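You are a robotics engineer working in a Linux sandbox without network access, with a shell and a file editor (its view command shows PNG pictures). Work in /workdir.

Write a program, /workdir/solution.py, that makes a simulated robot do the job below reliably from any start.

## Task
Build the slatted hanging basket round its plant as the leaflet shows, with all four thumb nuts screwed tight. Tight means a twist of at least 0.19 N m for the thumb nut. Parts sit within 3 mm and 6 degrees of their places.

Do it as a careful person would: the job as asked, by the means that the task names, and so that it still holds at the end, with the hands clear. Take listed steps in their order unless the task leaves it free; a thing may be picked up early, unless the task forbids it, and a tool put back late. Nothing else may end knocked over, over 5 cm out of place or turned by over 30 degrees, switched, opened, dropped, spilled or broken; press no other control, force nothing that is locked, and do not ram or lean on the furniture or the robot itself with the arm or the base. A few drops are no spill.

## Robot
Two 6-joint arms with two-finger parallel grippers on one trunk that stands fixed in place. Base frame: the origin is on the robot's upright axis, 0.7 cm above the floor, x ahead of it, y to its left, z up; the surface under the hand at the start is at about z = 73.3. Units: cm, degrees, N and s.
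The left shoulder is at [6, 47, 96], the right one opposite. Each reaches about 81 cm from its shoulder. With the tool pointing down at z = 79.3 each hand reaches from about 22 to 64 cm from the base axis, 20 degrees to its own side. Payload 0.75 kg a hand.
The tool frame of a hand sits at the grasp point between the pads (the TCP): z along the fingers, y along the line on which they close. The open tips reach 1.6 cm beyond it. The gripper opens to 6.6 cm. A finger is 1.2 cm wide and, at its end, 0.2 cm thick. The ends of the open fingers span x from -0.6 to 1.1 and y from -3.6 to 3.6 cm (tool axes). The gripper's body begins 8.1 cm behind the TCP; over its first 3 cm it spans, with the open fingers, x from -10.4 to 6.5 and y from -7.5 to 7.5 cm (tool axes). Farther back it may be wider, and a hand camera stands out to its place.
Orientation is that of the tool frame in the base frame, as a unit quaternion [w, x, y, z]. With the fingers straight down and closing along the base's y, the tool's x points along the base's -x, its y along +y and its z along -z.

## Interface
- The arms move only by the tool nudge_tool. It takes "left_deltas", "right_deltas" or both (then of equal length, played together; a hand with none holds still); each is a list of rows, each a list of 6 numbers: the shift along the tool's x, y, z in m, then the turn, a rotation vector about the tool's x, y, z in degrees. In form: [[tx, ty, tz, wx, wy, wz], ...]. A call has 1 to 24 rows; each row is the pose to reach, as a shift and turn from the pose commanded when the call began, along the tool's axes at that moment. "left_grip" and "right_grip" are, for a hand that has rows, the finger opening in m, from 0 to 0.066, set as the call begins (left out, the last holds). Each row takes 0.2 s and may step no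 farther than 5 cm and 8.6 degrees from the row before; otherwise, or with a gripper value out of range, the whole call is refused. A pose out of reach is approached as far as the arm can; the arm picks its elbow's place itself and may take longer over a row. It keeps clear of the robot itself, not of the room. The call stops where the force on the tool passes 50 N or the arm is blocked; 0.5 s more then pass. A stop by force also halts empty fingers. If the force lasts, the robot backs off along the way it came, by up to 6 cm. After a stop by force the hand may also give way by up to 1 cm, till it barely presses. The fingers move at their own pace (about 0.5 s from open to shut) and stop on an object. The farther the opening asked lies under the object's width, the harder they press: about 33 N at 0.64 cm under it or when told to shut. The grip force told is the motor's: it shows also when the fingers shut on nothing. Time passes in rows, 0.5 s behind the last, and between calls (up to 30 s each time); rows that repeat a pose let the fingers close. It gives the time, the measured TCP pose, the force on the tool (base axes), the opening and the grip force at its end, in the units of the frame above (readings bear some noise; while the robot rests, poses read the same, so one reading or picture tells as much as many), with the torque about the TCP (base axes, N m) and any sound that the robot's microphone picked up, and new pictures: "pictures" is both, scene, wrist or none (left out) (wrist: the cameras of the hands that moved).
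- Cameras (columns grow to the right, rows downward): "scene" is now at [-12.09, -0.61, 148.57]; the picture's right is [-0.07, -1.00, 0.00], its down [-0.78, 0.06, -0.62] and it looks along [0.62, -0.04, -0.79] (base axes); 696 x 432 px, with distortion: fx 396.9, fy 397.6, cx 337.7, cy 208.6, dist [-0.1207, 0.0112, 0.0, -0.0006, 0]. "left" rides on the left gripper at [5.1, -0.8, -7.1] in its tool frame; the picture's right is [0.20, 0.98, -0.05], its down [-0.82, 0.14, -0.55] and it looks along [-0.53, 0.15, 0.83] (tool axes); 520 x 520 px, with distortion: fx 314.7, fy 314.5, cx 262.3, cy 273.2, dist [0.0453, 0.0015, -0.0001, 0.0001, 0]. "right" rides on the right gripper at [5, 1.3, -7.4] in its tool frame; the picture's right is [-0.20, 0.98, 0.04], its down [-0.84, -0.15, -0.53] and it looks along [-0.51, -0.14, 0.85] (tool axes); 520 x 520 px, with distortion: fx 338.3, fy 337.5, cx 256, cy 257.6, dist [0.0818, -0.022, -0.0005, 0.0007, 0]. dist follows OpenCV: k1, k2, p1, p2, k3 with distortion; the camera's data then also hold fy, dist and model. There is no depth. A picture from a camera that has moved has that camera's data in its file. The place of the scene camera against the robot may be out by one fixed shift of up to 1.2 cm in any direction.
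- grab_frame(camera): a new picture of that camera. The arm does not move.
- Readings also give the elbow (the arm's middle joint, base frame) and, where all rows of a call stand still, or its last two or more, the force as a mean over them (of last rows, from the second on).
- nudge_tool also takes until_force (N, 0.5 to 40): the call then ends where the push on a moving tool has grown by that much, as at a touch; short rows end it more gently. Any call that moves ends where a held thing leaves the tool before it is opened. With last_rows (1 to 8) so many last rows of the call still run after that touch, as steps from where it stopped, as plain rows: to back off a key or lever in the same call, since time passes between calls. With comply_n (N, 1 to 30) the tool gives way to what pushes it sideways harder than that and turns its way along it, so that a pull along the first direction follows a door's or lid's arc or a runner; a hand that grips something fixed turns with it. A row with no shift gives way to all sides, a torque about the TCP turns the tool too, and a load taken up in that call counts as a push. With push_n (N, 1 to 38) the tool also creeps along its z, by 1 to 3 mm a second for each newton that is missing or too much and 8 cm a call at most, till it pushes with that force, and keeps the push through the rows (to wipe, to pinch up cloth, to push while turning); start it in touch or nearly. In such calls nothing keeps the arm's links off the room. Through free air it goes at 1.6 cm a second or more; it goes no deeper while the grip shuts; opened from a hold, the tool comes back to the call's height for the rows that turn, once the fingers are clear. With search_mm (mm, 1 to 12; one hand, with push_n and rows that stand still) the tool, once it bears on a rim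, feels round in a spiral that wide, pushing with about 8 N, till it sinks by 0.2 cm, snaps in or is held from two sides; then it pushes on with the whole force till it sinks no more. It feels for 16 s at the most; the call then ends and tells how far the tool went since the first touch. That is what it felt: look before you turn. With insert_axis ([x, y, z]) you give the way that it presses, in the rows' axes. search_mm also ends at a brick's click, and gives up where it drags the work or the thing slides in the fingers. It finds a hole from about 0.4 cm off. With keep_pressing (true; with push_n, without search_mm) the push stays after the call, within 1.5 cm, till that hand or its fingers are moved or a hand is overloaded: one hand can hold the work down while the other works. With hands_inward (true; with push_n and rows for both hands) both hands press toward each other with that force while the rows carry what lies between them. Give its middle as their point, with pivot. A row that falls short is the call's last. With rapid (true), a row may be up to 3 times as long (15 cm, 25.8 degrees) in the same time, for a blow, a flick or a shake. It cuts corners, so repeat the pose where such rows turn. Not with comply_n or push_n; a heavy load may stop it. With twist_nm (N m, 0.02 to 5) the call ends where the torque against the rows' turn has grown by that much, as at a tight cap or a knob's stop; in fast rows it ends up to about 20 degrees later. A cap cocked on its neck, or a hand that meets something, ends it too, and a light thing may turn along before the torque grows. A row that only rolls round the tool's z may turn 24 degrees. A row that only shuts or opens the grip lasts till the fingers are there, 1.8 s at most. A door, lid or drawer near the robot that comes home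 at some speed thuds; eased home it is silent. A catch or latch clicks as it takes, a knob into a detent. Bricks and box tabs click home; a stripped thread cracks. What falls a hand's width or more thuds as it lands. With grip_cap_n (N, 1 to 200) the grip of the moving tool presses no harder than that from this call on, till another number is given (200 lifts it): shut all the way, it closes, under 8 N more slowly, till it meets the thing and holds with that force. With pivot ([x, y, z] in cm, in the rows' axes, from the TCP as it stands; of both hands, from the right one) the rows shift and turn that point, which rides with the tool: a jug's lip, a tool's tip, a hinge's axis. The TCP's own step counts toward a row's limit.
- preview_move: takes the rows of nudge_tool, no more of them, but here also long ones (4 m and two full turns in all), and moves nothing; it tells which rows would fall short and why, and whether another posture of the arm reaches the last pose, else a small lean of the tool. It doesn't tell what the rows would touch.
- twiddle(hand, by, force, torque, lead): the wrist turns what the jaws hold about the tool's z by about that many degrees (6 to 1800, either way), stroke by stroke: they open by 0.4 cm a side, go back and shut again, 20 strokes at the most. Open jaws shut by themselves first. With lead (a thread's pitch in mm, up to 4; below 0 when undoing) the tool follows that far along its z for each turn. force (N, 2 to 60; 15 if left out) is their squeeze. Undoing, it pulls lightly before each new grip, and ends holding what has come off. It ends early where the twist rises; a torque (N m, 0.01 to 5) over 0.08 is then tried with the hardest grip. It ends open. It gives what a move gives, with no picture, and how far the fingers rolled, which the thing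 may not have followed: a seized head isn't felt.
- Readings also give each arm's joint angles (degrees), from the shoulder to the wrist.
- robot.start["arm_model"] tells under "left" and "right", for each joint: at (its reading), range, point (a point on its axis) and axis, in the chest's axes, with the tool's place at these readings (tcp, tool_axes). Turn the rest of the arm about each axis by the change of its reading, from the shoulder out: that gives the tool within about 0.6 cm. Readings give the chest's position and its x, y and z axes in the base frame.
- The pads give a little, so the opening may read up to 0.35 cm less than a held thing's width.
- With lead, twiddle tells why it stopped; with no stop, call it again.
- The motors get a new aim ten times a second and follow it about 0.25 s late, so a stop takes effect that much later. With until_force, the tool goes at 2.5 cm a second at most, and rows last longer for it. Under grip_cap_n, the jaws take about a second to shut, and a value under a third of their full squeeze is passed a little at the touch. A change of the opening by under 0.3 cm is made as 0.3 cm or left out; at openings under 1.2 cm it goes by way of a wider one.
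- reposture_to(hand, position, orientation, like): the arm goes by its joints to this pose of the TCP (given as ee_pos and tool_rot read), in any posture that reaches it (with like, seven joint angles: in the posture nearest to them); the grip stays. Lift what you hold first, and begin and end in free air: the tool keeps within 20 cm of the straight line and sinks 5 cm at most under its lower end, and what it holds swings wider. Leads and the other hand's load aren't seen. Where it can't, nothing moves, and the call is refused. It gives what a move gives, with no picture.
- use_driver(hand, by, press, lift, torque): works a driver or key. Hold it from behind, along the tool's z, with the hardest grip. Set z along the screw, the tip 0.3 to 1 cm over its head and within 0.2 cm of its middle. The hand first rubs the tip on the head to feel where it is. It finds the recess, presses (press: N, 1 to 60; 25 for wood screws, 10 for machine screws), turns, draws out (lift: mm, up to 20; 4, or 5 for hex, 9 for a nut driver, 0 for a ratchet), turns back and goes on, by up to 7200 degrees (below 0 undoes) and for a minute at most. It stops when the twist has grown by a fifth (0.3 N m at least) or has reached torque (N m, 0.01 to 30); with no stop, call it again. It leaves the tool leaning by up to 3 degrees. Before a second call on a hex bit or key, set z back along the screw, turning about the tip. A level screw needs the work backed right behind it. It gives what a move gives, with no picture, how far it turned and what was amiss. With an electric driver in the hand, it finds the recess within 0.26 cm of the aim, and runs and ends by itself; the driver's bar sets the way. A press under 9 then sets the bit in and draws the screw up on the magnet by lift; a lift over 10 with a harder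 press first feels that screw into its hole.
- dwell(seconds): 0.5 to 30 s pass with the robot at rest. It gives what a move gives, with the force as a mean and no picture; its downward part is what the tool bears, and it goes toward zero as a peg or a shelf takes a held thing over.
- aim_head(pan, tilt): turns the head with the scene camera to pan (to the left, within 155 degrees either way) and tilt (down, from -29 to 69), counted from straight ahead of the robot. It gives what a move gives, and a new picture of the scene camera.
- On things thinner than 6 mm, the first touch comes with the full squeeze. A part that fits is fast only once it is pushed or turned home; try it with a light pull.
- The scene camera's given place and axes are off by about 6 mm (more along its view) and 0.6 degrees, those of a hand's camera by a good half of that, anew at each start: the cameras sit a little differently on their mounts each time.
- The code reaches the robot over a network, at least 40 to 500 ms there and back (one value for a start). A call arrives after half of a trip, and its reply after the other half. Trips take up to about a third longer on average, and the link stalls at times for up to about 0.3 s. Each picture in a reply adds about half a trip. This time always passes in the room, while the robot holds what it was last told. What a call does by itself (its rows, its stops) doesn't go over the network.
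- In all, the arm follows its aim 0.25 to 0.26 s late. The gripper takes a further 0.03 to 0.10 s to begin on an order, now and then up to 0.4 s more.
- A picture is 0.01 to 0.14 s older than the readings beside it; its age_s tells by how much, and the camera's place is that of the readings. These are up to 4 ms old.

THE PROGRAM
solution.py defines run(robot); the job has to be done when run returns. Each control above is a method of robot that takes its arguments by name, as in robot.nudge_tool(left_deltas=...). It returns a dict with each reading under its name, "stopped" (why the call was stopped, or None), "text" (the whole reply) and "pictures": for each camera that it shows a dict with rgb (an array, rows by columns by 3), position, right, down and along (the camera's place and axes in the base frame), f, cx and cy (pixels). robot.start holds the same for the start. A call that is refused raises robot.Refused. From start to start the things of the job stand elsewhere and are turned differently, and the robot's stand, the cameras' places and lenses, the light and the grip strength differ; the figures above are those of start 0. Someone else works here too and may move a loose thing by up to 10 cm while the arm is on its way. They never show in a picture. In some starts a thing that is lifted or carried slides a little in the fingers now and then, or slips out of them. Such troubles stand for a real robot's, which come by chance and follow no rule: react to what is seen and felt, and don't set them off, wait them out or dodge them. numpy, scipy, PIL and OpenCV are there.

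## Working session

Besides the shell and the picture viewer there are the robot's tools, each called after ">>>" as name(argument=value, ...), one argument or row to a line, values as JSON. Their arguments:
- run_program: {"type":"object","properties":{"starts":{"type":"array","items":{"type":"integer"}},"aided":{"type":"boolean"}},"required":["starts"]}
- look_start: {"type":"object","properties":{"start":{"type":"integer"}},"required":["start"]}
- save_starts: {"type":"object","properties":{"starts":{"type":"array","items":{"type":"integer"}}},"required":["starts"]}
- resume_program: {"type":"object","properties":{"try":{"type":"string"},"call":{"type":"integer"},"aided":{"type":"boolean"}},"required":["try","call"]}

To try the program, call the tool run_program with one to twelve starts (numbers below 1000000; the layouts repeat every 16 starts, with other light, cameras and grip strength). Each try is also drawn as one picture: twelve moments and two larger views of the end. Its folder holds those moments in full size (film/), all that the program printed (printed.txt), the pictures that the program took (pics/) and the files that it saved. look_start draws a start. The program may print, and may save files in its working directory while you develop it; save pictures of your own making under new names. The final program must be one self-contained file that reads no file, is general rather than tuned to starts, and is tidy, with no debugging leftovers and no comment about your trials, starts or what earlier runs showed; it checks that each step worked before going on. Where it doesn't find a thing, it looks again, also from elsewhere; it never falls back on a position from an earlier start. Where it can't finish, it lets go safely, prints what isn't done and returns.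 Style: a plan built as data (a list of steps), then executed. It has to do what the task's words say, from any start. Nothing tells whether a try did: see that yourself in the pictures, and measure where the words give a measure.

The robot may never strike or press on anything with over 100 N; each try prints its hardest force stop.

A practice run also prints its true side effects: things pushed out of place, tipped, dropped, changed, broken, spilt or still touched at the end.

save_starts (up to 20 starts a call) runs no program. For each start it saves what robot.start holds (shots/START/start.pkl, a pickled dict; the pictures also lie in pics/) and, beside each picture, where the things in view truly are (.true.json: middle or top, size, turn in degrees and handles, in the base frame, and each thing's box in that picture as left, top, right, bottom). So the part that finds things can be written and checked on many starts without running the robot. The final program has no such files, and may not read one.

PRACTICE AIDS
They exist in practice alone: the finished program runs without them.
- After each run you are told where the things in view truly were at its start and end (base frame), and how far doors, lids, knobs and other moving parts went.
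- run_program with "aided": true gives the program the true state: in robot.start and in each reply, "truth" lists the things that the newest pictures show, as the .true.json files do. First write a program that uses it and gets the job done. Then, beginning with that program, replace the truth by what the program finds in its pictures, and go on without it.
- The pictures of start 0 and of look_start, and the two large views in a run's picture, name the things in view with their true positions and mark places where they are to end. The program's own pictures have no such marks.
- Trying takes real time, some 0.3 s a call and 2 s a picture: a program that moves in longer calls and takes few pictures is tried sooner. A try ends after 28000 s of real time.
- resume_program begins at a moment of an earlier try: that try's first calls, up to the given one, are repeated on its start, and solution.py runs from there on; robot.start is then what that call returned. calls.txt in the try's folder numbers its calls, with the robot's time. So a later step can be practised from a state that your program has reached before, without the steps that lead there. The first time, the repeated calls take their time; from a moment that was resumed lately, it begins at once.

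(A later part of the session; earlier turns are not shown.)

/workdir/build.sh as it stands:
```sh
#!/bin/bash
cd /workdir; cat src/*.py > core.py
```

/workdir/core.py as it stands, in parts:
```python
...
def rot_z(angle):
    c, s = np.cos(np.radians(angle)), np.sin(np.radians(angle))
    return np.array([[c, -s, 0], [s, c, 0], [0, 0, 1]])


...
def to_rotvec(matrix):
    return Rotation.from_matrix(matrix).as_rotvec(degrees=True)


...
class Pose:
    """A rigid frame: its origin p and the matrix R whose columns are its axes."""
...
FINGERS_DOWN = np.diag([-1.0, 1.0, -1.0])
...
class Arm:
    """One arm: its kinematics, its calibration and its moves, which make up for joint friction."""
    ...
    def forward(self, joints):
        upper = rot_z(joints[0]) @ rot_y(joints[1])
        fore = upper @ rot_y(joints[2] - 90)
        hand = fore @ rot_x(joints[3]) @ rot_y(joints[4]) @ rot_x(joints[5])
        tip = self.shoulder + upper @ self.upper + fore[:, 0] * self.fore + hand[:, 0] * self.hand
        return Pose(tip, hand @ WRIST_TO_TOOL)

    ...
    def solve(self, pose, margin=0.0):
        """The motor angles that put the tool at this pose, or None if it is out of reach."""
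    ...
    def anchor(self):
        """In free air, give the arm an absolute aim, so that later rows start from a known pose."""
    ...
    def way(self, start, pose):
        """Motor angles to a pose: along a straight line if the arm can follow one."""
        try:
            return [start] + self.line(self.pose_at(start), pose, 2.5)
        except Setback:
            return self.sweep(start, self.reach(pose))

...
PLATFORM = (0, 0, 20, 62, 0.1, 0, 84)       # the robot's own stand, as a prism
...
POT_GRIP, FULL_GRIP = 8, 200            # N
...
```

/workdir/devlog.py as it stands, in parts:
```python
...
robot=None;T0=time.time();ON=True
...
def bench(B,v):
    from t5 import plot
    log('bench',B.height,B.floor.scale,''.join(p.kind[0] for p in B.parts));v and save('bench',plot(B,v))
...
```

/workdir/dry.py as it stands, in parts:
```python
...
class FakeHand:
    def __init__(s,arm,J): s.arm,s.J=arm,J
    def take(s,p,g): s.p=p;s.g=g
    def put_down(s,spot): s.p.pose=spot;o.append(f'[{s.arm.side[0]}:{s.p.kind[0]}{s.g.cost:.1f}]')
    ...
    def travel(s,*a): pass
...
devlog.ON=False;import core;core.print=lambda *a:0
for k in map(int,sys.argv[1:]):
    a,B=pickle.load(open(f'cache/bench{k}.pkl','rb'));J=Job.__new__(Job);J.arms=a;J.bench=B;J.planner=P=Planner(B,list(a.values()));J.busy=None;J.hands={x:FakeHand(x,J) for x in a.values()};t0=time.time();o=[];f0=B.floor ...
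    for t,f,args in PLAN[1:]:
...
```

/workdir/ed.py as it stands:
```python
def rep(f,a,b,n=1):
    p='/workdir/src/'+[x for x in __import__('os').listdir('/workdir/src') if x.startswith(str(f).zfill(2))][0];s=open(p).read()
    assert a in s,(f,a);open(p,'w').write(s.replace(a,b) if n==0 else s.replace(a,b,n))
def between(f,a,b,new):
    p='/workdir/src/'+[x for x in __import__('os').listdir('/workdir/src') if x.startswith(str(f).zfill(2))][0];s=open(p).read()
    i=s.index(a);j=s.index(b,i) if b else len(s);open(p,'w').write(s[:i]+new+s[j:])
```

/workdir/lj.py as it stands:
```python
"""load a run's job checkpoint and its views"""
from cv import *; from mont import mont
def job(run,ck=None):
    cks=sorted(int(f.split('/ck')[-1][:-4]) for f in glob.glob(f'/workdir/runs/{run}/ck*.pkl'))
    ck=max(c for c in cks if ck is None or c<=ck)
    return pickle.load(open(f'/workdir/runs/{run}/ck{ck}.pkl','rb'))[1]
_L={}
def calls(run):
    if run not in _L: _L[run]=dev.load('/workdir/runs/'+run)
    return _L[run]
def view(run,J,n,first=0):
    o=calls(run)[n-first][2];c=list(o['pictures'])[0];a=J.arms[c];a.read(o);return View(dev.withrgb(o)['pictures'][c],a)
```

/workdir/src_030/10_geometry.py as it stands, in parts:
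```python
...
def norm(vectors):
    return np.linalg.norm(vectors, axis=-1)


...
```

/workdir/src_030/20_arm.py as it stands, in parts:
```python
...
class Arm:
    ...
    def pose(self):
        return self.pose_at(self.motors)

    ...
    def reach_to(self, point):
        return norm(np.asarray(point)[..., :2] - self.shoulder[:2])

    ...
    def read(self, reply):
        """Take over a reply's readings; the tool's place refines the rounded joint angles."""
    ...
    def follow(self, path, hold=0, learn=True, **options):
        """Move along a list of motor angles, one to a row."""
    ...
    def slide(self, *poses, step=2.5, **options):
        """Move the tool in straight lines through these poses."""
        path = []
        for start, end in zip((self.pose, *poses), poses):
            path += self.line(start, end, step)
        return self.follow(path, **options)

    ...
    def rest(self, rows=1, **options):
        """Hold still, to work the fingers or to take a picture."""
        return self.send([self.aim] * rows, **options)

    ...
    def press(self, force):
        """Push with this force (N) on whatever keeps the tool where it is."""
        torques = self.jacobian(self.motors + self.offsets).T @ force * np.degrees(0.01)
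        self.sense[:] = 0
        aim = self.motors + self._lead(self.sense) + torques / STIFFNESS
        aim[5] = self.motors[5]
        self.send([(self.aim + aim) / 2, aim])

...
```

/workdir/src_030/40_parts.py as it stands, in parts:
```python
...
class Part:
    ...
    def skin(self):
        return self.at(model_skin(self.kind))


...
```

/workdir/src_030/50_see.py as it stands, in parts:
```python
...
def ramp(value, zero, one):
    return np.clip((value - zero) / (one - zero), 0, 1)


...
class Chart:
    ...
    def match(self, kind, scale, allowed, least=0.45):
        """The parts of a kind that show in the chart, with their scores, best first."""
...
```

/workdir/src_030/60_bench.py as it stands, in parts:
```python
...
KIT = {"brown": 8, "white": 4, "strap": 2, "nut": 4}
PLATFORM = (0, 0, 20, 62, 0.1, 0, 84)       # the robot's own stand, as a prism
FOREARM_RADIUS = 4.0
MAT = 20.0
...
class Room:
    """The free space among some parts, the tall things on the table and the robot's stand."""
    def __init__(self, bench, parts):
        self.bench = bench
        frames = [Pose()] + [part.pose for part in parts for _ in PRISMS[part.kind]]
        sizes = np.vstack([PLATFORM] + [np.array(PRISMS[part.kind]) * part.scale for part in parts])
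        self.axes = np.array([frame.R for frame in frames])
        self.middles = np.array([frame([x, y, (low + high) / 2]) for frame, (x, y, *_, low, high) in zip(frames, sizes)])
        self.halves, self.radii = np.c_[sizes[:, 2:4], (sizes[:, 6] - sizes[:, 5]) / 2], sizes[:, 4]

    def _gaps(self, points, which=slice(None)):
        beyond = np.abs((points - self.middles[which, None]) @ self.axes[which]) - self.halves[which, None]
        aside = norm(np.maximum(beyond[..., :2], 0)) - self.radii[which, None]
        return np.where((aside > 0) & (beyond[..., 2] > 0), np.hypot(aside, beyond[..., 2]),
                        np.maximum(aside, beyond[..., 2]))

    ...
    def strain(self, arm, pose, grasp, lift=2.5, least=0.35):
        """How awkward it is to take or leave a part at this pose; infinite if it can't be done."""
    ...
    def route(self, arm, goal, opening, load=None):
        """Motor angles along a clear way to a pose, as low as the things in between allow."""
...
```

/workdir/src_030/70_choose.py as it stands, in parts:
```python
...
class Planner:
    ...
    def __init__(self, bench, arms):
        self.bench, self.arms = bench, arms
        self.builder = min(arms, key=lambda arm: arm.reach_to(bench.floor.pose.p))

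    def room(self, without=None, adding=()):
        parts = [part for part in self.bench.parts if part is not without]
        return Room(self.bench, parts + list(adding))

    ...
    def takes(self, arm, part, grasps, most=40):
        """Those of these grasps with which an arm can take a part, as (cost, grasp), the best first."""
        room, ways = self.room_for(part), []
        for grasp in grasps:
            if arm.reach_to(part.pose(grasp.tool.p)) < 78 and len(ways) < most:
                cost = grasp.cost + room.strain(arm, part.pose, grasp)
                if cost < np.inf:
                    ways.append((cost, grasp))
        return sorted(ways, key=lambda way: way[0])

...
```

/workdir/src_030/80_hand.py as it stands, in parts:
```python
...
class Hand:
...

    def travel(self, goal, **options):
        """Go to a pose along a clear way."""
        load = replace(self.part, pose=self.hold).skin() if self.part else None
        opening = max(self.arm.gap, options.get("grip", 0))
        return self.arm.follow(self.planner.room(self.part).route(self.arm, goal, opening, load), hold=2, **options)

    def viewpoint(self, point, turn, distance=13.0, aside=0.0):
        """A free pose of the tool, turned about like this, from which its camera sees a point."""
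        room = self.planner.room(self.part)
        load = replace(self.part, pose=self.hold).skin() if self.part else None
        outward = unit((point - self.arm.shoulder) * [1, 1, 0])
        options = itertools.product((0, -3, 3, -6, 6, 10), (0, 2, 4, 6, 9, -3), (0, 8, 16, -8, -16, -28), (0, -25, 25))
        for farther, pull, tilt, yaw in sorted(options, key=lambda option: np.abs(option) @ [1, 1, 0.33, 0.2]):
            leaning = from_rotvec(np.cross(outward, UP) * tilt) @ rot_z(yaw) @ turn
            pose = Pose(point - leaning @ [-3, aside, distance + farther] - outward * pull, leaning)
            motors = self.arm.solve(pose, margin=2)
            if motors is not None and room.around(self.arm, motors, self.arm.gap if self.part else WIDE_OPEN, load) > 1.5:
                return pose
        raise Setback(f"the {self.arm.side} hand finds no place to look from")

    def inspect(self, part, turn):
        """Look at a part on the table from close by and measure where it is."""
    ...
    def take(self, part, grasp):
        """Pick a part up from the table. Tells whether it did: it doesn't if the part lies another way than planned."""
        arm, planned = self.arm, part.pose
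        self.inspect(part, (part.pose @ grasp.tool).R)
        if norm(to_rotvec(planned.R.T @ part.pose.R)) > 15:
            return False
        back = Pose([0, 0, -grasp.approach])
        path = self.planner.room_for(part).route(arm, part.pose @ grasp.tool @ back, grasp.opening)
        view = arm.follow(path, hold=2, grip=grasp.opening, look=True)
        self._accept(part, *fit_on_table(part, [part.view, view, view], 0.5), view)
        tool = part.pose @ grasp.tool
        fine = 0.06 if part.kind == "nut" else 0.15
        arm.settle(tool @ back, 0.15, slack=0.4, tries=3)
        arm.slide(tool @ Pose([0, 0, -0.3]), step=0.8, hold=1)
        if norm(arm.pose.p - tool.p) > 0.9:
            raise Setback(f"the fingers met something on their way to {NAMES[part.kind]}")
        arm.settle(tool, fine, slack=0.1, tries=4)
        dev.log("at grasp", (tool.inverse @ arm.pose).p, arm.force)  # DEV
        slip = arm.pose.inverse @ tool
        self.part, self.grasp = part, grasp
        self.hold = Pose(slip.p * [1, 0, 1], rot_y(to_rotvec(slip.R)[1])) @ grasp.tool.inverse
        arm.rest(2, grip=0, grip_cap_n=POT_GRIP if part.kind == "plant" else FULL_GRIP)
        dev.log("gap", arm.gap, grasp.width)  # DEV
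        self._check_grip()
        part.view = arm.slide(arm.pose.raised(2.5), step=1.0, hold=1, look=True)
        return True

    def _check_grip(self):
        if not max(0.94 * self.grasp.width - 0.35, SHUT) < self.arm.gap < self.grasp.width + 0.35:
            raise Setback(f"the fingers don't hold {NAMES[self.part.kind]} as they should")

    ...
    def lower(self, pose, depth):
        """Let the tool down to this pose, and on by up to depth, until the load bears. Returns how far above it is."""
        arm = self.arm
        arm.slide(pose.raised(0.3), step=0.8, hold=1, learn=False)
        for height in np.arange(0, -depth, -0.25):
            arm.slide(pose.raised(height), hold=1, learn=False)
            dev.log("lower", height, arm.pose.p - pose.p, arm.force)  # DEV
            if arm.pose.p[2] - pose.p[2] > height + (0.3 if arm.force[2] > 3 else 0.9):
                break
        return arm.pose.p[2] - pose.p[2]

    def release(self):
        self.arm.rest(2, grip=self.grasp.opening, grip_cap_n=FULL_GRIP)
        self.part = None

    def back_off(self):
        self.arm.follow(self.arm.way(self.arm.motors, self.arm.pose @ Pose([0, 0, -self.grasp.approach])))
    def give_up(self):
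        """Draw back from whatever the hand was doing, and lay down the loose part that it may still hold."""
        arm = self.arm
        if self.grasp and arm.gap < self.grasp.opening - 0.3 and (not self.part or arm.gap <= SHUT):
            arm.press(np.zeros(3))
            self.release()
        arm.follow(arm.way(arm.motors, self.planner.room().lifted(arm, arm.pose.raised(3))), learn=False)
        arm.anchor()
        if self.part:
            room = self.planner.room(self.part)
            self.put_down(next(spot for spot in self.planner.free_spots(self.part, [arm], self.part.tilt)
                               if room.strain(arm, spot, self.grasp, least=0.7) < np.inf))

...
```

```bash
cd /workdir && ./build.sh && cat > solution.py <<'E'
import sys; sys.path.insert(0,'/workdir')
from core import *
import re
def run(robot):
    a=Arm(robot,'right');a.anchor()
    o=a.forward(a.aim).inverse
    out=open('map.txt','w')
    for y in (-52,-41,-25,-5):
      for x in (24,26,28):
        line=[]
        for yaw in range(-180,180,45):
            R=rot_z(yaw)@FINGERS_DOWN
            m=a.solve(Pose([x+3,y,92],R))
            if m is None: line.append('   -   ');continue
            poses=[a.forward(a.aim+(m-a.aim)*k/4) for k in (1,2,3,4)]+[Pose([x,y,z],R) for z in range(84,71,-1)]
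            rows=[np.r_[(o@p).p/100,to_rotvec((o@p).R)].tolist() for p in poses]
            t=robot.preview_move(right_deltas=rows)['text']
            print(x,y,yaw,t,file=out)
        
E
```

```text
(no output)
```

>>> run_program(
  starts=[86],
)

```text
start 86: the program ran to its end; ended at 14 s after 93 calls; force stops 0; side effects: none; picture: runs/031_start86/film.png
truly, at the start (base frame, cm): slatted basket floor middle [40.7, -17.4, 79.8], turned -61.0 degrees; potted calibrachoa middle [54.8, -24.5, 81.1], turned 48.0 degrees; brown slat middle [36.8, -3.2, 73.9], turned -158.0 degrees; brown slat middle [41.1, -58.3, 73.9], turned 178.0 degrees; brown slat middle [52.7, -13.0, 73.9], turned -87.0 degrees; brown slat middle [35.2, 16.3, 73.9], turned -20.0 degrees; white slat middle [29.1, 1.7, 73.9], turned -2.0 degrees; white slat middle [60.4, -47.0, 73.9], turned -155.0 degrees; white slat middle [25.1, -57.3, 73.9], turned -95.0 degrees; white slat middle [26.9, -16.5, 73.9], turned -88.0 degrees; brown slat middle [29.5, -33.0, 73.9], turned 29.0 degrees; brown slat middle [30.5, -45.1, 73.9], turned -3.0 degrees; brown slat middle [38.7, 7.5, 73.9], turned 168.0 degrees; brown slat middle [50.8, 20.6, 73.9], turned 33.0 degrees; hanger strap middle [57.8, 3.8, 75.4], turned -88.0 degrees; hanger strap middle [53.4, -37.4, 75.4], turned 136.0 degrees
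truly, at the end (base frame, cm): slatted basket floor middle [40.7, -17.4, 79.8], turned -61.0 degrees; potted calibrachoa middle [54.8, -24.5, 81.1], turned 48.0 degrees; brown slat middle [36.8, -3.2, 73.9], turned -158.0 degrees; brown slat middle [41.1, -58.3, 73.9], turned 178.0 degrees; brown slat middle [52.7, -13.0, 73.9], turned -87.0 degrees; brown slat middle [35.2, 16.3, 73.9], turned -20.0 degrees; white slat middle [29.1, 1.7, 73.9], turned -2.0 degrees; white slat middle [60.4, -47.0, 73.9], turned -155.0 degrees; white slat middle [25.1, -57.3, 73.9], turned -95.0 degrees; white slat middle [26.9, -16.5, 73.9], turned -88.0 degrees; brown slat middle [29.5, -33.0, 73.9], turned 29.0 degrees; brown slat middle [30.5, -45.1, 73.9], turned -3.0 degrees; brown slat middle [38.7, 7.5, 73.9], turned 168.0 degrees; brown slat middle [50.8, 20.6, 73.9], turned 33.0 degrees; hanger strap middle [57.8, 3.8, 75.4], turned -88.0 degrees; hanger strap middle [53.4, -37.4, 75.4], turned 136.0 degrees
```

```bash
cd /workdir && head -c 700 runs/031_start86/map.txt; echo; grep "body" runs/031_start86/map.txt | cut -c1-170 | head -50
```

```text
24 -52 -180 right hand would fall short: row 8, 9, 10, 11, 12, 13, 14, 15, 16, 17 (row 8: the arm would meet the robot's body; short by 1.3 cm and 0.0 degrees; no clear posture reaches the last pose from here; it does with the tool turned by [0.0, 30.0, 0.0] degrees about the base axes)
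24 -52 -135 right hand would fall short: row 14, 15, 16, 17 (row 14: the arm would meet the robot's body; short by 1.2 cm and 0.0 degrees; no clear posture reaches the last pose from here; it does with the tool turned by [-11.0, 11.0, 0.0] degrees about the base axes)
24 -52 -90 right hand would fall short: row 8, 9, 10, 11, 12, 13, 14, 15, 16, 17 (row 8: the arm would meet the robot's body; short by 0.5 cm a
24 -52 -180 right hand would fall short: row 8, 9, 10, 11, 12, 13, 14, 15, 16, 17 (row 8: the arm would meet the robot's body; short by 1.3 cm and 0.0 degrees; no clear p
24 -52 -135 right hand would fall short: row 14, 15, 16, 17 (row 14: the arm would meet the robot's body; short by 1.2 cm and 0.0 degrees; no clear posture reaches the la
24 -52 -90 right hand would fall short: row 8, 9, 10, 11, 12, 13, 14, 15, 16, 17 (row 8: the arm would meet the robot's body; short by 0.5 cm and 0.0 degrees; no clear po
24 -52 -45 right hand would fall short: row 14, 15, 16, 17 (row 14: the arm would meet the robot's body; short by 1.2 cm and 0.0 degrees; no clear posture reaches the las
24 -52 0 right hand would fall short: row 14, 15, 16, 17 (row 14: the arm would meet the robot's body; short by 0.5 cm and 0.0 degrees; no clear posture reaches the last 
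24 -52 45 right hand would fall short: row 12, 14, 15, 16, 17 (row 12: the arm would meet the robot's body; short by 0.4 cm and 0.0 degrees; no clear posture reaches the 
24 -52 90 right hand would fall short: row 8, 9, 10, 11, 12, 13, 14, 15, 16, 17 (row 8: the arm would meet the robot's body; short by 0.5 cm and 0.0 degrees; no clear pos
24 -52 135 right hand would fall short: row 10, 11, 12, 13, 14, 15, 16, 17 (row 10: the arm would meet the robot's body; short by 1.1 cm and 0.0 degrees; no clear posture
26 -52 -180 right hand would fall short: row 9, 10, 11, 12, 13, 14, 15, 16, 17 (row 9: the arm would meet the robot's body; short by 0.5 cm and 0.0 degrees; no clear post
26 -52 -135 right hand would fall short: row 16, 17 (row 16: the arm would meet the robot's body; short by 1.1 cm and 0.0 degrees; no clear posture reaches the last pose 
26 -52 135 right hand would fall short: row 15, 16, 17 (row 15: the arm would meet the robot's body; short by 1.3 cm and 0.0 degrees; no clear posture reaches the last po
24 -41 -135 right hand would fall short: row 10, 11, 12, 13, 14, 15, 16, 17 (row 10: the arm would meet the robot's body; short by 1.2 cm and 0.0 degrees; no clear postur
24 -41 -90 right hand would fall short: row 10, 11, 12, 13, 14, 15, 16, 17 (row 10: the arm would meet the robot's body; short by 1.1 cm and 0.0 degrees; no clear posture
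24 -41 -45 right hand would fall short: row 14, 15, 16, 17 (row 14: the arm would meet the robot's body; short by 1.2 cm and 0.0 degrees; no clear posture reaches the las
24 -41 0 right hand would fall short: row 14, 15, 16, 17 (row 14: the arm would meet the robot's body; short by 0.6 cm and 0.0 degrees; no clear posture reaches the last 
24 -41 45 right hand would fall short: row 12, 14, 15, 16, 17 (row 12: the arm would meet the robot's body; short by 0.4 cm and 0.0 degrees; no clear posture reaches the 
24 -41 90 right hand would fall short: row 10, 11, 12, 13, 14, 15, 16, 17 (row 10: the arm would meet the robot's body; short by 0.4 cm and 0.0 degrees; no clear posture 
24 -41 135 right hand would fall short: row 14, 15, 16, 17 (row 14: the arm would meet the robot's body; short by 1.3 cm and 0.0 degrees; no clear posture reaches the las
26 -41 -135 right hand would fall short: row 14, 15, 16, 17 (row 14: the arm would meet the robot's body; short by 0.6 cm and 0.0 degrees; no clear posture reaches the la
26 -41 135 right hand would fall short: row 16, 17 (row 16: the arm would meet the robot's body; short by 1.1 cm and 0.0 degrees; no clear posture reaches the last pose f
24 -25 -90 right hand would fall short: row 13, 14, 15, 16, 17 (row 13: the arm would meet the robot's body; short by 0.4 cm and 0.0 degrees; no clear posture reaches the
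24 -25 -45 right hand would fall short: row 14, 15, 16, 17 (row 14: the arm would meet the robot's body; short by 1.2 cm and 0.0 degrees; no clear posture reaches the las
24 -25 0 right hand would fall short: row 14, 15, 16, 17 (row 14: the arm would meet the robot's body; short by 0.6 cm and 0.0 degrees; no clear posture reaches the last 
24 -25 45 right hand would fall short: row 14, 15, 16, 17 (row 14: the arm would meet the robot's body; short by 1.2 cm and 0.0 degrees; no clear posture reaches the last
24 -25 90 right hand would fall short: row 13, 14, 15, 16, 17 (row 13: the arm would meet the robot's body; short by 0.4 cm and 0.0 degrees; no clear posture reaches the 
24 -25 135 right hand would fall short: row 14, 15, 16, 17 (row 14: the arm would meet the robot's body; short by 1.3 cm and 0.0 degrees; no clear posture reaches the las
26 -25 135 right hand would fall short: row 16, 17 (row 16: the arm would meet the robot's body; short by 1.1 cm and 0.0 degrees; no clear posture reaches the last pose f
24 -5 -90 right hand would fall short: row 13, 14, 15, 16, 17 (row 13: the arm would meet the robot's body; short by 0.4 cm and 0.0 degrees; no clear posture reaches the 
24 -5 -45 right hand would fall short: row 14, 15, 16, 17 (row 14: the arm would meet the robot's body; short by 1.3 cm and 0.0 degrees; no clear posture reaches the last
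24 -5 0 right hand would fall short: row 14, 15, 16, 17 (row 14: the arm would meet the robot's body; short by 0.5 cm and 0.0 degrees; no clear posture reaches the last p
24 -5 45 right hand would fall short: row 14, 15, 16, 17 (row 14: the arm would meet the robot's body; short by 1.2 cm and 0.0 degrees; no clear posture reaches the last 
24 -5 90 right hand would fall short: row 13, 14, 15, 16, 17 (row 13: the arm would meet the robot's body; short by 0.4 cm and 0.0 degrees; no clear posture reaches the l
24 -5 135 right hand would fall short: row 14, 15, 16, 17 (row 14: the arm would meet the robot's body; short by 1.3 cm and 0.0 degrees; no clear posture reaches the last
26 -5 135 right hand would fall short: row 16, 17 (row 16: the arm would meet the robot's body; short by 1.1 cm and 0.0 degrees; no clear posture reaches the last pose fr
```

```bash
cd /workdir && python - <<'E'
from ed import *
rep(60,"PLATFORM = (0, 0, 20, 62, 0.1, 0, 84)       # the robot's own stand, as a prism\n",
"# The robot's own stand and the feet of its arms, as prisms.\nSTAND = [(0, 0, 20, 62, 0.1, 0, 84), (6, 47, 11, 9, 1, 0, 89), (6, -47, 11, 9, 1, 0, 89)]\n")
rep(60,"frames = [Pose()] + [part","frames = [Pose()] * len(STAND) + [part")
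rep(60,"np.vstack([PLATFORM] + [","np.vstack(STAND + [")
# travel
between(80,"    def travel(self, goal, **options):","    def viewpoint(",'''    def travel(self, goal, grip=None, look=False):
        """Go to a pose along a clear way. The fingers close on the way, but open only once they are there."""
        arm = self.arm
        load = replace(self.part, pose=self.hold).skin() if self.part else None
        path = self.planner.room(self.part).route(arm, goal, arm.gap, load)
        if grip is None or grip < arm.gap + 0.2:
            return arm.follow(path, hold=2, grip=grip, look=look)
        arm.follow(path)
        return arm.rest(2, grip=grip, look=look)

''')
rep(80,'''                break
        return arm.pose.p[2] - pose.p[2]
''','''                break
        arm.press(np.zeros(3))
        return arm.pose.p[2] - pose.p[2]
''')
rep(80,'''        self.arm.rest(2, grip=self.grasp.opening, grip_cap_n=FULL_GRIP)
        self.part = None
''','''        self.part = None
        self.arm.rest(2, grip=self.grasp.opening, grip_cap_n=FULL_GRIP)
''')
E
sed -i 's/def take(s,p,g): s.p=p;s.g=g/def take(s,p,g): s.p=p;s.g=g;return True/' dry.py; ./build.sh; python - <<'E'
from lj import *
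import re
J=job('030_start86',45);a=J.arms['right'];room=Room(J.bench,[])
for l in open('runs/031_start86/map.txt'):
    m=re.match(r'(\d+) (-?\d+) (-?\d+) ',l)
    if not m: continue
    x,y,yaw=map(int,m.groups());r=re.search(r'\(row (\d+): the arm would meet',l)
    z=89-int(r.group(1)) if r else 0
    mz=max([z for z in range(72,85) if room._gaps(Pose([x,y,z],rot_z(yaw)@FINGERS_DOWN)(a.body))[:3].min()<.65],default=0)
    if max(z,mz)>74: print((x,y,yaw,z,mz),end=' ')
E
ls cache | tr '\n' ' '
```

```text
(24, -52, -180, 81, 79) (24, -52, -135, 75, 81) (24, -52, -90, 81, 81) (24, -52, -45, 75, 81) (24, -52, 0, 75, 83) (24, -52, 45, 77, 83) (24, -52, 90, 81, 81) (24, -52, 135, 79, 81) (26, -52, -180, 80, 79) (26, -52, -135, 73, 79) (26, -52, -90, 0, 81) (26, -52, -45, 0, 76) (26, -52, 0, 0, 78) (26, -52, 45, 0, 78) (26, -52, 90, 0, 81) (26, -52, 135, 74, 79) (28, -52, -90, 0, 76) (28, -52, 90, 0, 76) (24, -41, -180, 0, 79) (24, -41, -135, 79, 81) (24, -41, -90, 79, 81) (24, -41, -45, 75, 81) (24, -41, 0, 75, 83) (24, -41, 45, 77, 83) (24, -41, 90, 79, 81) (24, -41, 135, 75, 81) (26, -41, -180, 0, 79) (26, -41, -135, 75, 79) (26, -41, -90, 0, 81) (26, -41, -45, 0, 76) (26, -41, 0, 0, 78) (26, -41, 45, 0, 78) (26, -41, 90, 0, 81) (26, -41, 135, 73, 76) (28, -41, -180, 0, 79) (28, -41, -90, 0, 76) (28, -41, 90, 0, 76) (24, -25, -90, 76, 76) (24, -25, -45, 75, 78) (24, -25, 0, 75, 78) (24, -25, 45, 75, 78) (24, -25, 90, 76, 76) (24, -25, 135, 75, 76) (26, -25, -90, 0, 76) (26, -25, -45, 0, 76) (26, -25, 0, 0, 78) (26, -25, 45, 0, 78) (26, -25, 90, 0, 76) (26, -25, 135, 73, 76) (28, -25, -90, 0, 76) (28, -25, 90, 0, 76) (24, -5, -135, 0, 76) (24, -5, -90, 76, 76) (24, -5, -45, 75, 78) (24, -5, 0, 75, 78) (24, -5, 45, 75, 78) (24, -5, 90, 76, 76) (24, -5, 135, 75, 76) (26,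 -5, -135, 0, 76) (26, -5, -90, 0, 76) (26, -5, -45, 0, 76) (26, -5, 0, 0, 78) (26, -5, 45, 0, 78) (26, -5, 90, 0, 76) (26, -5, 135, 73, 76) (28, -5, -90, 85, 76) (28, -5, -45, 85, 0) (28, -5, 0, 85, 0) (28, -5, 45, 85, 0) (28, -5, 90, 85, 76) (28, -5, 135, 85, 74) 007_start0.pkl 007_start1.pkl 007_start5.pkl 008_start11.pkl 008_start13.pkl 008_start18.pkl 008_start19.pkl 008_start20.pkl 008_start22.pkl 008_start23.pkl 008_start26.pkl 008_start28.pkl 008_start30.pkl 008_start8.pkl 008_start9.pkl bench0.pkl bench1.pkl bench10.pkl bench11.pkl bench12.pkl bench13.pkl bench14.pkl bench2.pkl bench3.pkl bench4.pkl bench5.pkl bench6.pkl bench7.pkl bench8.pkl bench9.pkl 
```

```bash
cd /workdir && python - <<'E'
from ed import *
rep(70,'''        self.builder = min(arms, key=lambda arm: arm.reach_to(bench.floor.pose.p))

    def room(''','''        self.builder = min(arms, key=lambda arm: arm.reach_to(bench.floor.pose.p))
        self.misses = []        # poses of the tool at which it has failed to take something

    def room(''')
rep(70,'''            if arm.reach_to(part.pose(grasp.tool.p)) < 78 and len(ways) < most:
                cost = grasp.cost + room.strain(arm, part.pose, grasp)
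''','''            tool = part.pose @ grasp.tool
            if arm.reach_to(tool.p) < 78 and len(ways) < most:
                cost = grasp.cost + room.strain(arm, part.pose, grasp)
                cost += sum(3 * ramp(norm(to_rotvec(miss.R.T @ tool.R)), 70, 0)
                            for miss in self.misses if norm(miss.p - tool.p) < 2)
''')
rep(80,'''        arm, planned = self.arm, part.pose
        self.inspect(part, (part.pose @ grasp.tool).R)
''','''        arm, planned = self.arm, part.pose
        self.planner.misses.append(planned @ grasp.tool)
        self.inspect(part, (planned @ grasp.tool).R)
''')
rep(80,'''        self._check_grip()
        part.view = arm.slide(''','''        self._check_grip()
        self.planner.misses.pop()
        part.view = arm.slide(''')
s=open('dry.py').read()
s=s.replace("for k in map(int,sys.argv[1:]):","from lj import job\nfor k in sys.argv[1:]:").replace("a,B=pickle.load(open(f'cache/bench{k}.pkl','rb'));","k=k.replace('runs/','');J0=job(k,39);a,B=J0.arms,J0.bench;")
open('dry.py','w').write(s)
E
./build.sh; export OMP_NUM_THREADS=1; (python dry.py runs/023_* > tmp/dry1.txt 2>&1 &  python dry.py runs/030_* > tmp/dry2.txt 2>&1; wait); cut -c1-330 tmp/dry1.txt tmp/dry2.txt
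```

```text
023_start64 left 56->46 by 10 mat -5 [l:p1.4] [l:b-0.3] [l:f0.0] p1.4 b0.5/0.7 b0.5/0.7 b0.3/0.7 [r:b0.0] b0.3/0.7 w0.0/0.7 w0.3/0.7 w0.0/0.7 [l:w0.0] w0.0/0.7 [r:b-0.3] b0.0/0.7 [r:b0.0] b0.0/0.7 [r:b-0.3] b0.0/0.7 [r:b0.0] b0.0/0.7 s0.3 [l:s2.1] s0.3 n0.0 320 [l:n0.7] n0.0 320 [l:n0.4] n0.0 320 [l:n0.7] n0.0 320 9s
023_start65 right 48->42 by 6 mat -6 [r:b-0.3] [r:f0.0] p1.4 b0.5/0.7 b0.5/0.7 b-0.3/2.1 b-0.3/2.1 w-0.3/0.7 w-0.3/0.7 w-0.3/0.7 [l:w-0.3] w0.0/0.7 [r:b0.0] b0.0/0.7 [l:b-0.3] b-0.3/0.7 [l:b-0.3] b-0.3/0.7 [l:b-0.3] b-0.3/0.7 s0.0 s0.7 n0.0 320 n0.0 320 [r:n0.4] n0.0 320 [l:n0.0] n0.0 320 8s
023_start66 left 68->46 by 22 mat 7 [l:b-0.3] [l:w-0.3] [l:f5.5] p1.4 b0.5/0.7 b-0.3/3.5 [l:b0.0] b-0.3/1.4 [r:b-0.3] b-0.3/1.4 w0.3/0.7 w-0.3/0.7 [l:w3.0] w0.0/0.7 [r:w-0.3] w0.0/0.7 [r:b-0.3] b0.0/0.7 [r:b0.0] b0.0/0.7 [r:b-0.3] b-0.3/0.7 [r:b-0.3] b-0.3/0.7 s0.3 [r:s0.0] s0.3 n0.0 320 [l:n1.0] n0.0 320 [r:n0.0] n0.0 320 [r:n0
023_start68 right 35->40 by 6 mat -5 [r:n0.0] [r:f0.0] p1.4 b0.5/0.7 b0.5/0.7 b0.0/1.4 b-0.3/1.4 w0.3/0.7 w0.3/0.7 w-0.3/0.7 [r:w0.0] w-0.3/0.7 b-0.3/0.7 b-0.3/0.7 b-0.3/0.7 [r:b1.2] b-0.3/0.7 s0.0 [r:s3.6] s0.0 n0.0 320 n0.0 320 n0.0 320 [l:n0.0] n0.0 320 9s
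023_start71 right 59->46 by 13 mat 5 [r:p1.4] [r:b-0.3] [r:w-0.3] [r:f0.3] p1.4 b0.5/0.7 b0.5/0.7 b0.3/0.7 b0.0/1.4 w0.0/0.7 [l:w-0.3] w0.0/0.7 [l:w0.0] w0.0/0.7 [l:w0.0] w0.0/0.7 b0.0/0.7 [l:b-0.3] b0.0/0.7 [l:b1.2] b0.0/0.7 [l:b-0.3] b0.0/0.7 s0.0 [l:s0.0] s0.0 n0.0 320 [r:n1.4] n0.0 320 [l:n0.0] n0.0 320 [l:n0.4] n0.0 320 8s
023_start72 right 52->47 by 5 mat -5 [r:s3.7] [r:f0.0] p1.4 b0.5/0.7 b0.5/0.7 b0.3/0.7 b0.5/0.7 w0.0/0.7 w0.0/0.7 w0.0/0.7 [l:w-0.3] w0.0/0.7 b0.0/0.7 b0.0/0.7 [l:b-0.3] b0.0/0.7 [l:b-0.3] b0.0/0.7 s0.0 [l:s0.0] s0.0 n0.0 320 [r:n0.7] n0.0 320 [r:n0.7] n0.0 320 [r:n1.1] n0.0 320 8s
023_start73 right 50->46 by 3 mat -5 [r:b-0.3] [r:f0.0] [r:n0.7] p1.4 b0.5/0.7 b0.5/0.7 b-0.3/1.4 b-0.3/1.4 w0.3/0.7 w0.3/0.7 w0.0/0.7 w-0.3/0.7 [l:b-0.3] b0.0/0.7 [l:b-0.3] b0.0/0.7 [l:b-0.3] b-0.3/0.7 [l:b0.0] b-0.3/0.7 [r:s1.6] s0.0 [r:s5.1] s0.0 n0.0 320 [r:n1.4] n0.0 320 [l:n0.7] n0.0 320 [l:n0.0] n0.0 320 9s
023_start74 right 51->40 by 20 mat 10 [r:b-0.3] [r:b-0.3] [r:n0.0] [r:f0.0] p1.4 b0.5/0.7 b0.5/0.7 b0.5/0.7 b0.5/0.7 w0.0/0.7 w0.5/0.7 w-0.3/2.8 [l:w-0.3] w0.0/0.7 b-0.3/1.4 [l:b-0.3] b0.0/0.7 [l:b-0.3] b0.0/0.7 [l:b-0.3] b0.0/0.7 s0.3 [l:s0.0] s0.0 n0.0 320 [r:n1.0] n0.0 320 [l:n1.4] n0.0 320 [l:n0.0] n0.0 320 8s
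023_start75 right 55->41 by 32 mat 20 [r:b-0.3] [r:w-0.3] [r:f0.0] p1.4 b0.5/0.7 b0.0/3.5 b0.5/0.7 b0.5/0.7 w0.0/0.7 w0.3/0.7 w-0.3/0.7 [l:w-0.3] w0.0/0.7 b-0.3/0.7 [l:b-0.3] b0.0/0.7 [l:b-0.3] b-0.3/0.7 [l:b1.2] b-0.3/0.7 s0.3 [r:s2.1] s0.0 n0.0 320 [r:n1.0] n0.0 320 [l:n0.0] n0.0 320 [l:n0.0] n0.0 320 8s
023_start76 right 50->46 by 3 mat -4 [r:n1.1] [r:f0.0] p1.4 b0.5/0.7 b0.5/0.7 b0.0/0.7 b0.0/0.7 w0.0/0.7 w0.0/0.7 [r:w1.5] w0.0/0.7 [l:w-0.3] w0.0/0.7 b-0.3/0.7 [l:b-0.3] b0.0/0.7 [l:b-0.3] b-0.3/0.7 [l:b-0.3] b-0.3/0.7 s0.3 [r:s1.2] s0.0 n0.0 320 [r:n1.1] n0.0 320 [r:n0.5] n0.0 320 [r:n0.4] n0.0 320 10s
023_start77 right 50->47 by 3 mat -5 [r:p1.4] [r:n0.4] [r:n1.4] [r:f0.0] p1.4 b0.5/0.7 b0.5/0.7 b0.0/1.4 b0.5/0.7 [r:w-0.3] w-0.3/0.7 [l:w-0.3] w-0.3/0.7 [l:w1.8] w0.0/0.7 [l:w-0.3] w0.0/0.7 b0.0/0.7 b0.0/0.7 b-0.3/0.7 b-0.3/0.7 s0.0 [l:s4.6] s0.0 n0.0 320 n0.0 320 [r:n0.5] n0.0 320 [l:n0.4] n0.0 320 9s
023_start79 right 45->45 by 0 mat -8 [r:n0.0] p1.4 b0.5/0.7 b0.5/0.7 b0.3/0.7 b0.3/0.7 w0.0/0.7 w0.0/0.7 w0.0/0.7 w0.0/0.7 b0.0/0.7 [r:b0.0] b0.0/0.7 b-0.3/2.1 [l:b-0.3] b0.0/0.7 s0.0 [r:s1.5] s0.0 n0.0 320 [r:n0.4] n0.0 320 [r:n0.7] n0.0 320 <<a nut is missing []>> 4s
030_start101 right 42->42 by 0 mat -6 [r:n0.4] p1.4 b0.3/2.1 b0.0/2.8 [r:b0.0] b0.0/0.7 [r:b0.0] b0.0/0.7 w0.0/0.7 w0.0/0.7 w-0.3/2.8 [l:w-0.3] w0.0/0.7 b-0.3/1.4 [r:b0.0] b0.0/0.7 [l:b-0.3] b0.0/0.7 [l:b-0.3] b0.0/0.7 s0.0 [l:s1.0] s0.0 n0.0 320 n0.0 320 n0.0 320 [r:n0.4] n0.0 320 5s
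030_start102 right 46->46 by 0 mat -9 [r:b0.0] p1.4 b0.5/0.7 b0.3/2.1 [r:b0.0] b0.0/1.4 [r:b-0.3] b0.3/0.7 w0.0/0.7 w0.5/0.7 w0.0/0.7 [r:w1.2] w0.0/0.7 b-0.3/3.5 [l:b-0.3] b-0.3/3.5 [l:b-0.3] b0.0/0.7 [l:b-0.3] b-0.3/2.1 s0.0 [l:s2.8] s0.3 n0.0 320 [r:n0.5] n0.0 320 [l:n0.4] n0.0 320 [l:n0.0] n0.0 320 7s
030_start110 right 44->44 by 0 mat -9 [r:n1.1] p1.4 b0.5/0.7 b0.5/0.7 b0.0/0.7 b0.3/0.7 w0.0/0.7 w0.0/0.7 w0.0/0.7 w-0.3/2.8 b0.0/0.7 b0.0/0.7 b-0.3/0.7 [l:b0.0] b0.0/0.7 s0.0 s0.7 n0.0 320 [r:n1.0] n0.0 320 [r:n0.7] n0.0 320 [l:n0.0] n0.0 320 4s
030_start80 left 56->46 by 10 mat -5 [l:p1.4] [l:b0.0] [l:f0.0] p1.4 b0.5/0.7 b0.5/0.7 b0.3/0.7 [r:b0.0] b0.3/0.7 w0.0/0.7 w0.3/0.7 w0.0/0.7 [l:w0.0] w0.0/0.7 [r:b-0.3] b0.0/0.7 [r:b0.0] b0.0/0.7 [r:b0.0] b0.0/0.7 [r:b0.0] b0.0/0.7 s0.3 [l:s2.1] s0.3 n0.0 320 [l:n0.5] n0.0 320 [l:n0.4] n0.0 320 [l:n0.7] n0.0 320 9s
030_start82 left 68->46 by 22 mat 7 [l:b-0.3] [l:w-0.3] [l:f5.5] p1.4 b0.5/0.7 b0.5/0.7 b-0.3/1.4 [r:b-0.3] b-0.3/1.4 w0.3/0.7 w-0.3/0.7 [l:w3.0] w0.0/0.7 [r:w-0.3] w0.0/0.7 [r:b-0.3] b0.0/0.7 [r:b0.0] b0.0/0.7 [r:b-0.3] b-0.3/0.7 [r:b-0.3] b-0.3/0.7 s0.3 [r:s0.0] s0.3 n0.0 320 [l:n0.5] n0.0 320 [r:n0.0] n0.0 320 [r:n0.0] n0.0 3
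030_start83 right 44->44 by 0 mat -9 p1.4 b0.5/0.7 b0.0/2.8 [r:b0.0] b0.0/1.4 [r:b0.0] b0.3/0.7 w0.0/0.7 w0.0/0.7 w0.3/0.7 [r:w0.0] w0.0/0.7 b-0.3/2.8 [r:b0.0] b0.0/0.7 [l:b-0.3] b0.0/0.7 [l:b1.8] b0.0/0.7 s0.0 s0.7 n0.0 320 n0.0 320 n0.0 320 [r:n1.1] n0.0 320 6s
030_start85 right 42->42 by 0 mat -6 [r:n0.4] p1.4 b0.0/2.1 b0.0/2.1 [r:b0.0] b0.0/0.7 [r:b0.0] b0.0/0.7 w0.0/0.7 w0.0/0.7 w-0.3/2.8 [l:w-0.3] w0.0/0.7 b-0.3/1.4 [r:b0.0] b0.0/0.7 [l:b-0.3] b0.0/0.7 [l:b-0.3] b0.0/0.7 s0.0 [l:s1.0] s0.0 n0.0 320 n0.0 320 n0.0 320 [r:n0.4] n0.0 320 5s
030_start86 right 46->46 by 0 mat -9 [r:b-0.3] p1.4 b0.5/0.7 b0.3/1.4 [r:b0.0] b0.0/1.4 [r:b1.2] b0.3/0.7 w0.0/0.7 w0.5/0.7 w0.0/0.7 [r:w1.2] w0.0/0.7 b-0.3/3.5 [l:b-0.3] b-0.3/2.8 [l:b-0.3] b0.0/0.7 [l:b-0.3] b-0.3/1.4 s0.0 [l:s2.8] s0.3 n0.0 320 [r:n0.5] n0.0 320 [l:n0.4] n0.0 320 [l:n0.0] n0.0 320 7s
030_start87 right 59->46 by 13 mat 5 [r:p1.4] [r:b-0.3] [r:w-0.3] [r:f0.3] p1.4 b0.5/0.7 b0.5/0.7 b0.3/0.7 b0.0/1.4 w0.0/0.7 [l:w-0.3] w0.0/0.7 [l:w0.0] w0.0/0.7 [l:w0.0] w0.0/0.7 b0.0/0.7 [l:b-0.3] b0.0/0.7 [l:b1.2] b0.0/0.7 [l:b-0.3] b0.0/0.7 s0.0 [l:s0.0] s0.0 n0.0 320 [r:n1.4] n0.0 320 [l:n0.0] n0.0 320 [l:n0.4] n0.0 320 8s
030_start91 right 55->41 by 32 mat 19 [r:b-0.3] [r:w-0.3] [r:f0.0] p1.4 b0.5/0.7 b-0.3/3.5 b0.5/0.7 b-0.3/2.1 w0.0/0.7 w-0.3/0.7 w0.3/0.7 [l:w-0.3] w0.0/0.7 b-0.3/0.7 [l:b-0.3] b0.0/0.7 [l:b-0.3] b-0.3/0.7 [l:b1.2] b-0.3/0.7 s0.3 [r:s2.1] s0.0 n0.0 320 [r:n1.1] n0.0 320 [l:n0.0] n0.0 320 [l:n0.0] n0.0 320 8s
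030_start94 right 44->44 by 0 mat -9 [r:n1.1] p1.4 b0.5/0.7 b0.5/0.7 b0.0/0.7 b0.3/0.7 w0.0/0.7 w0.0/0.7 w0.0/0.7 w-0.3/2.8 b0.0/0.7 b0.0/0.7 b-0.3/0.7 [l:b0.0] b0.0/0.7 s0.0 s0.7 n0.0 320 [r:n1.0] n0.0 320 [r:n0.7] n0.0 320 [l:n0.0] n0.0 320 4s
030_start99 right 44->44 by 0 mat -9 p1.4 b0.5/0.7 b0.3/2.1 [r:b0.0] b0.0/1.4 [r:b0.0] b0.3/0.7 w0.0/0.7 w0.0/0.7 w0.3/0.7 [r:w0.0] w0.0/0.7 b-0.3/2.8 [r:b0.0] b0.0/0.7 [l:b-0.3] b0.0/0.7 [l:b2.4] b0.0/0.7 s0.0 [r:s1.0] s0.0 n0.0 320 n0.0 320 n0.0 320 [r:n1.1] n0.0 320 6s
```

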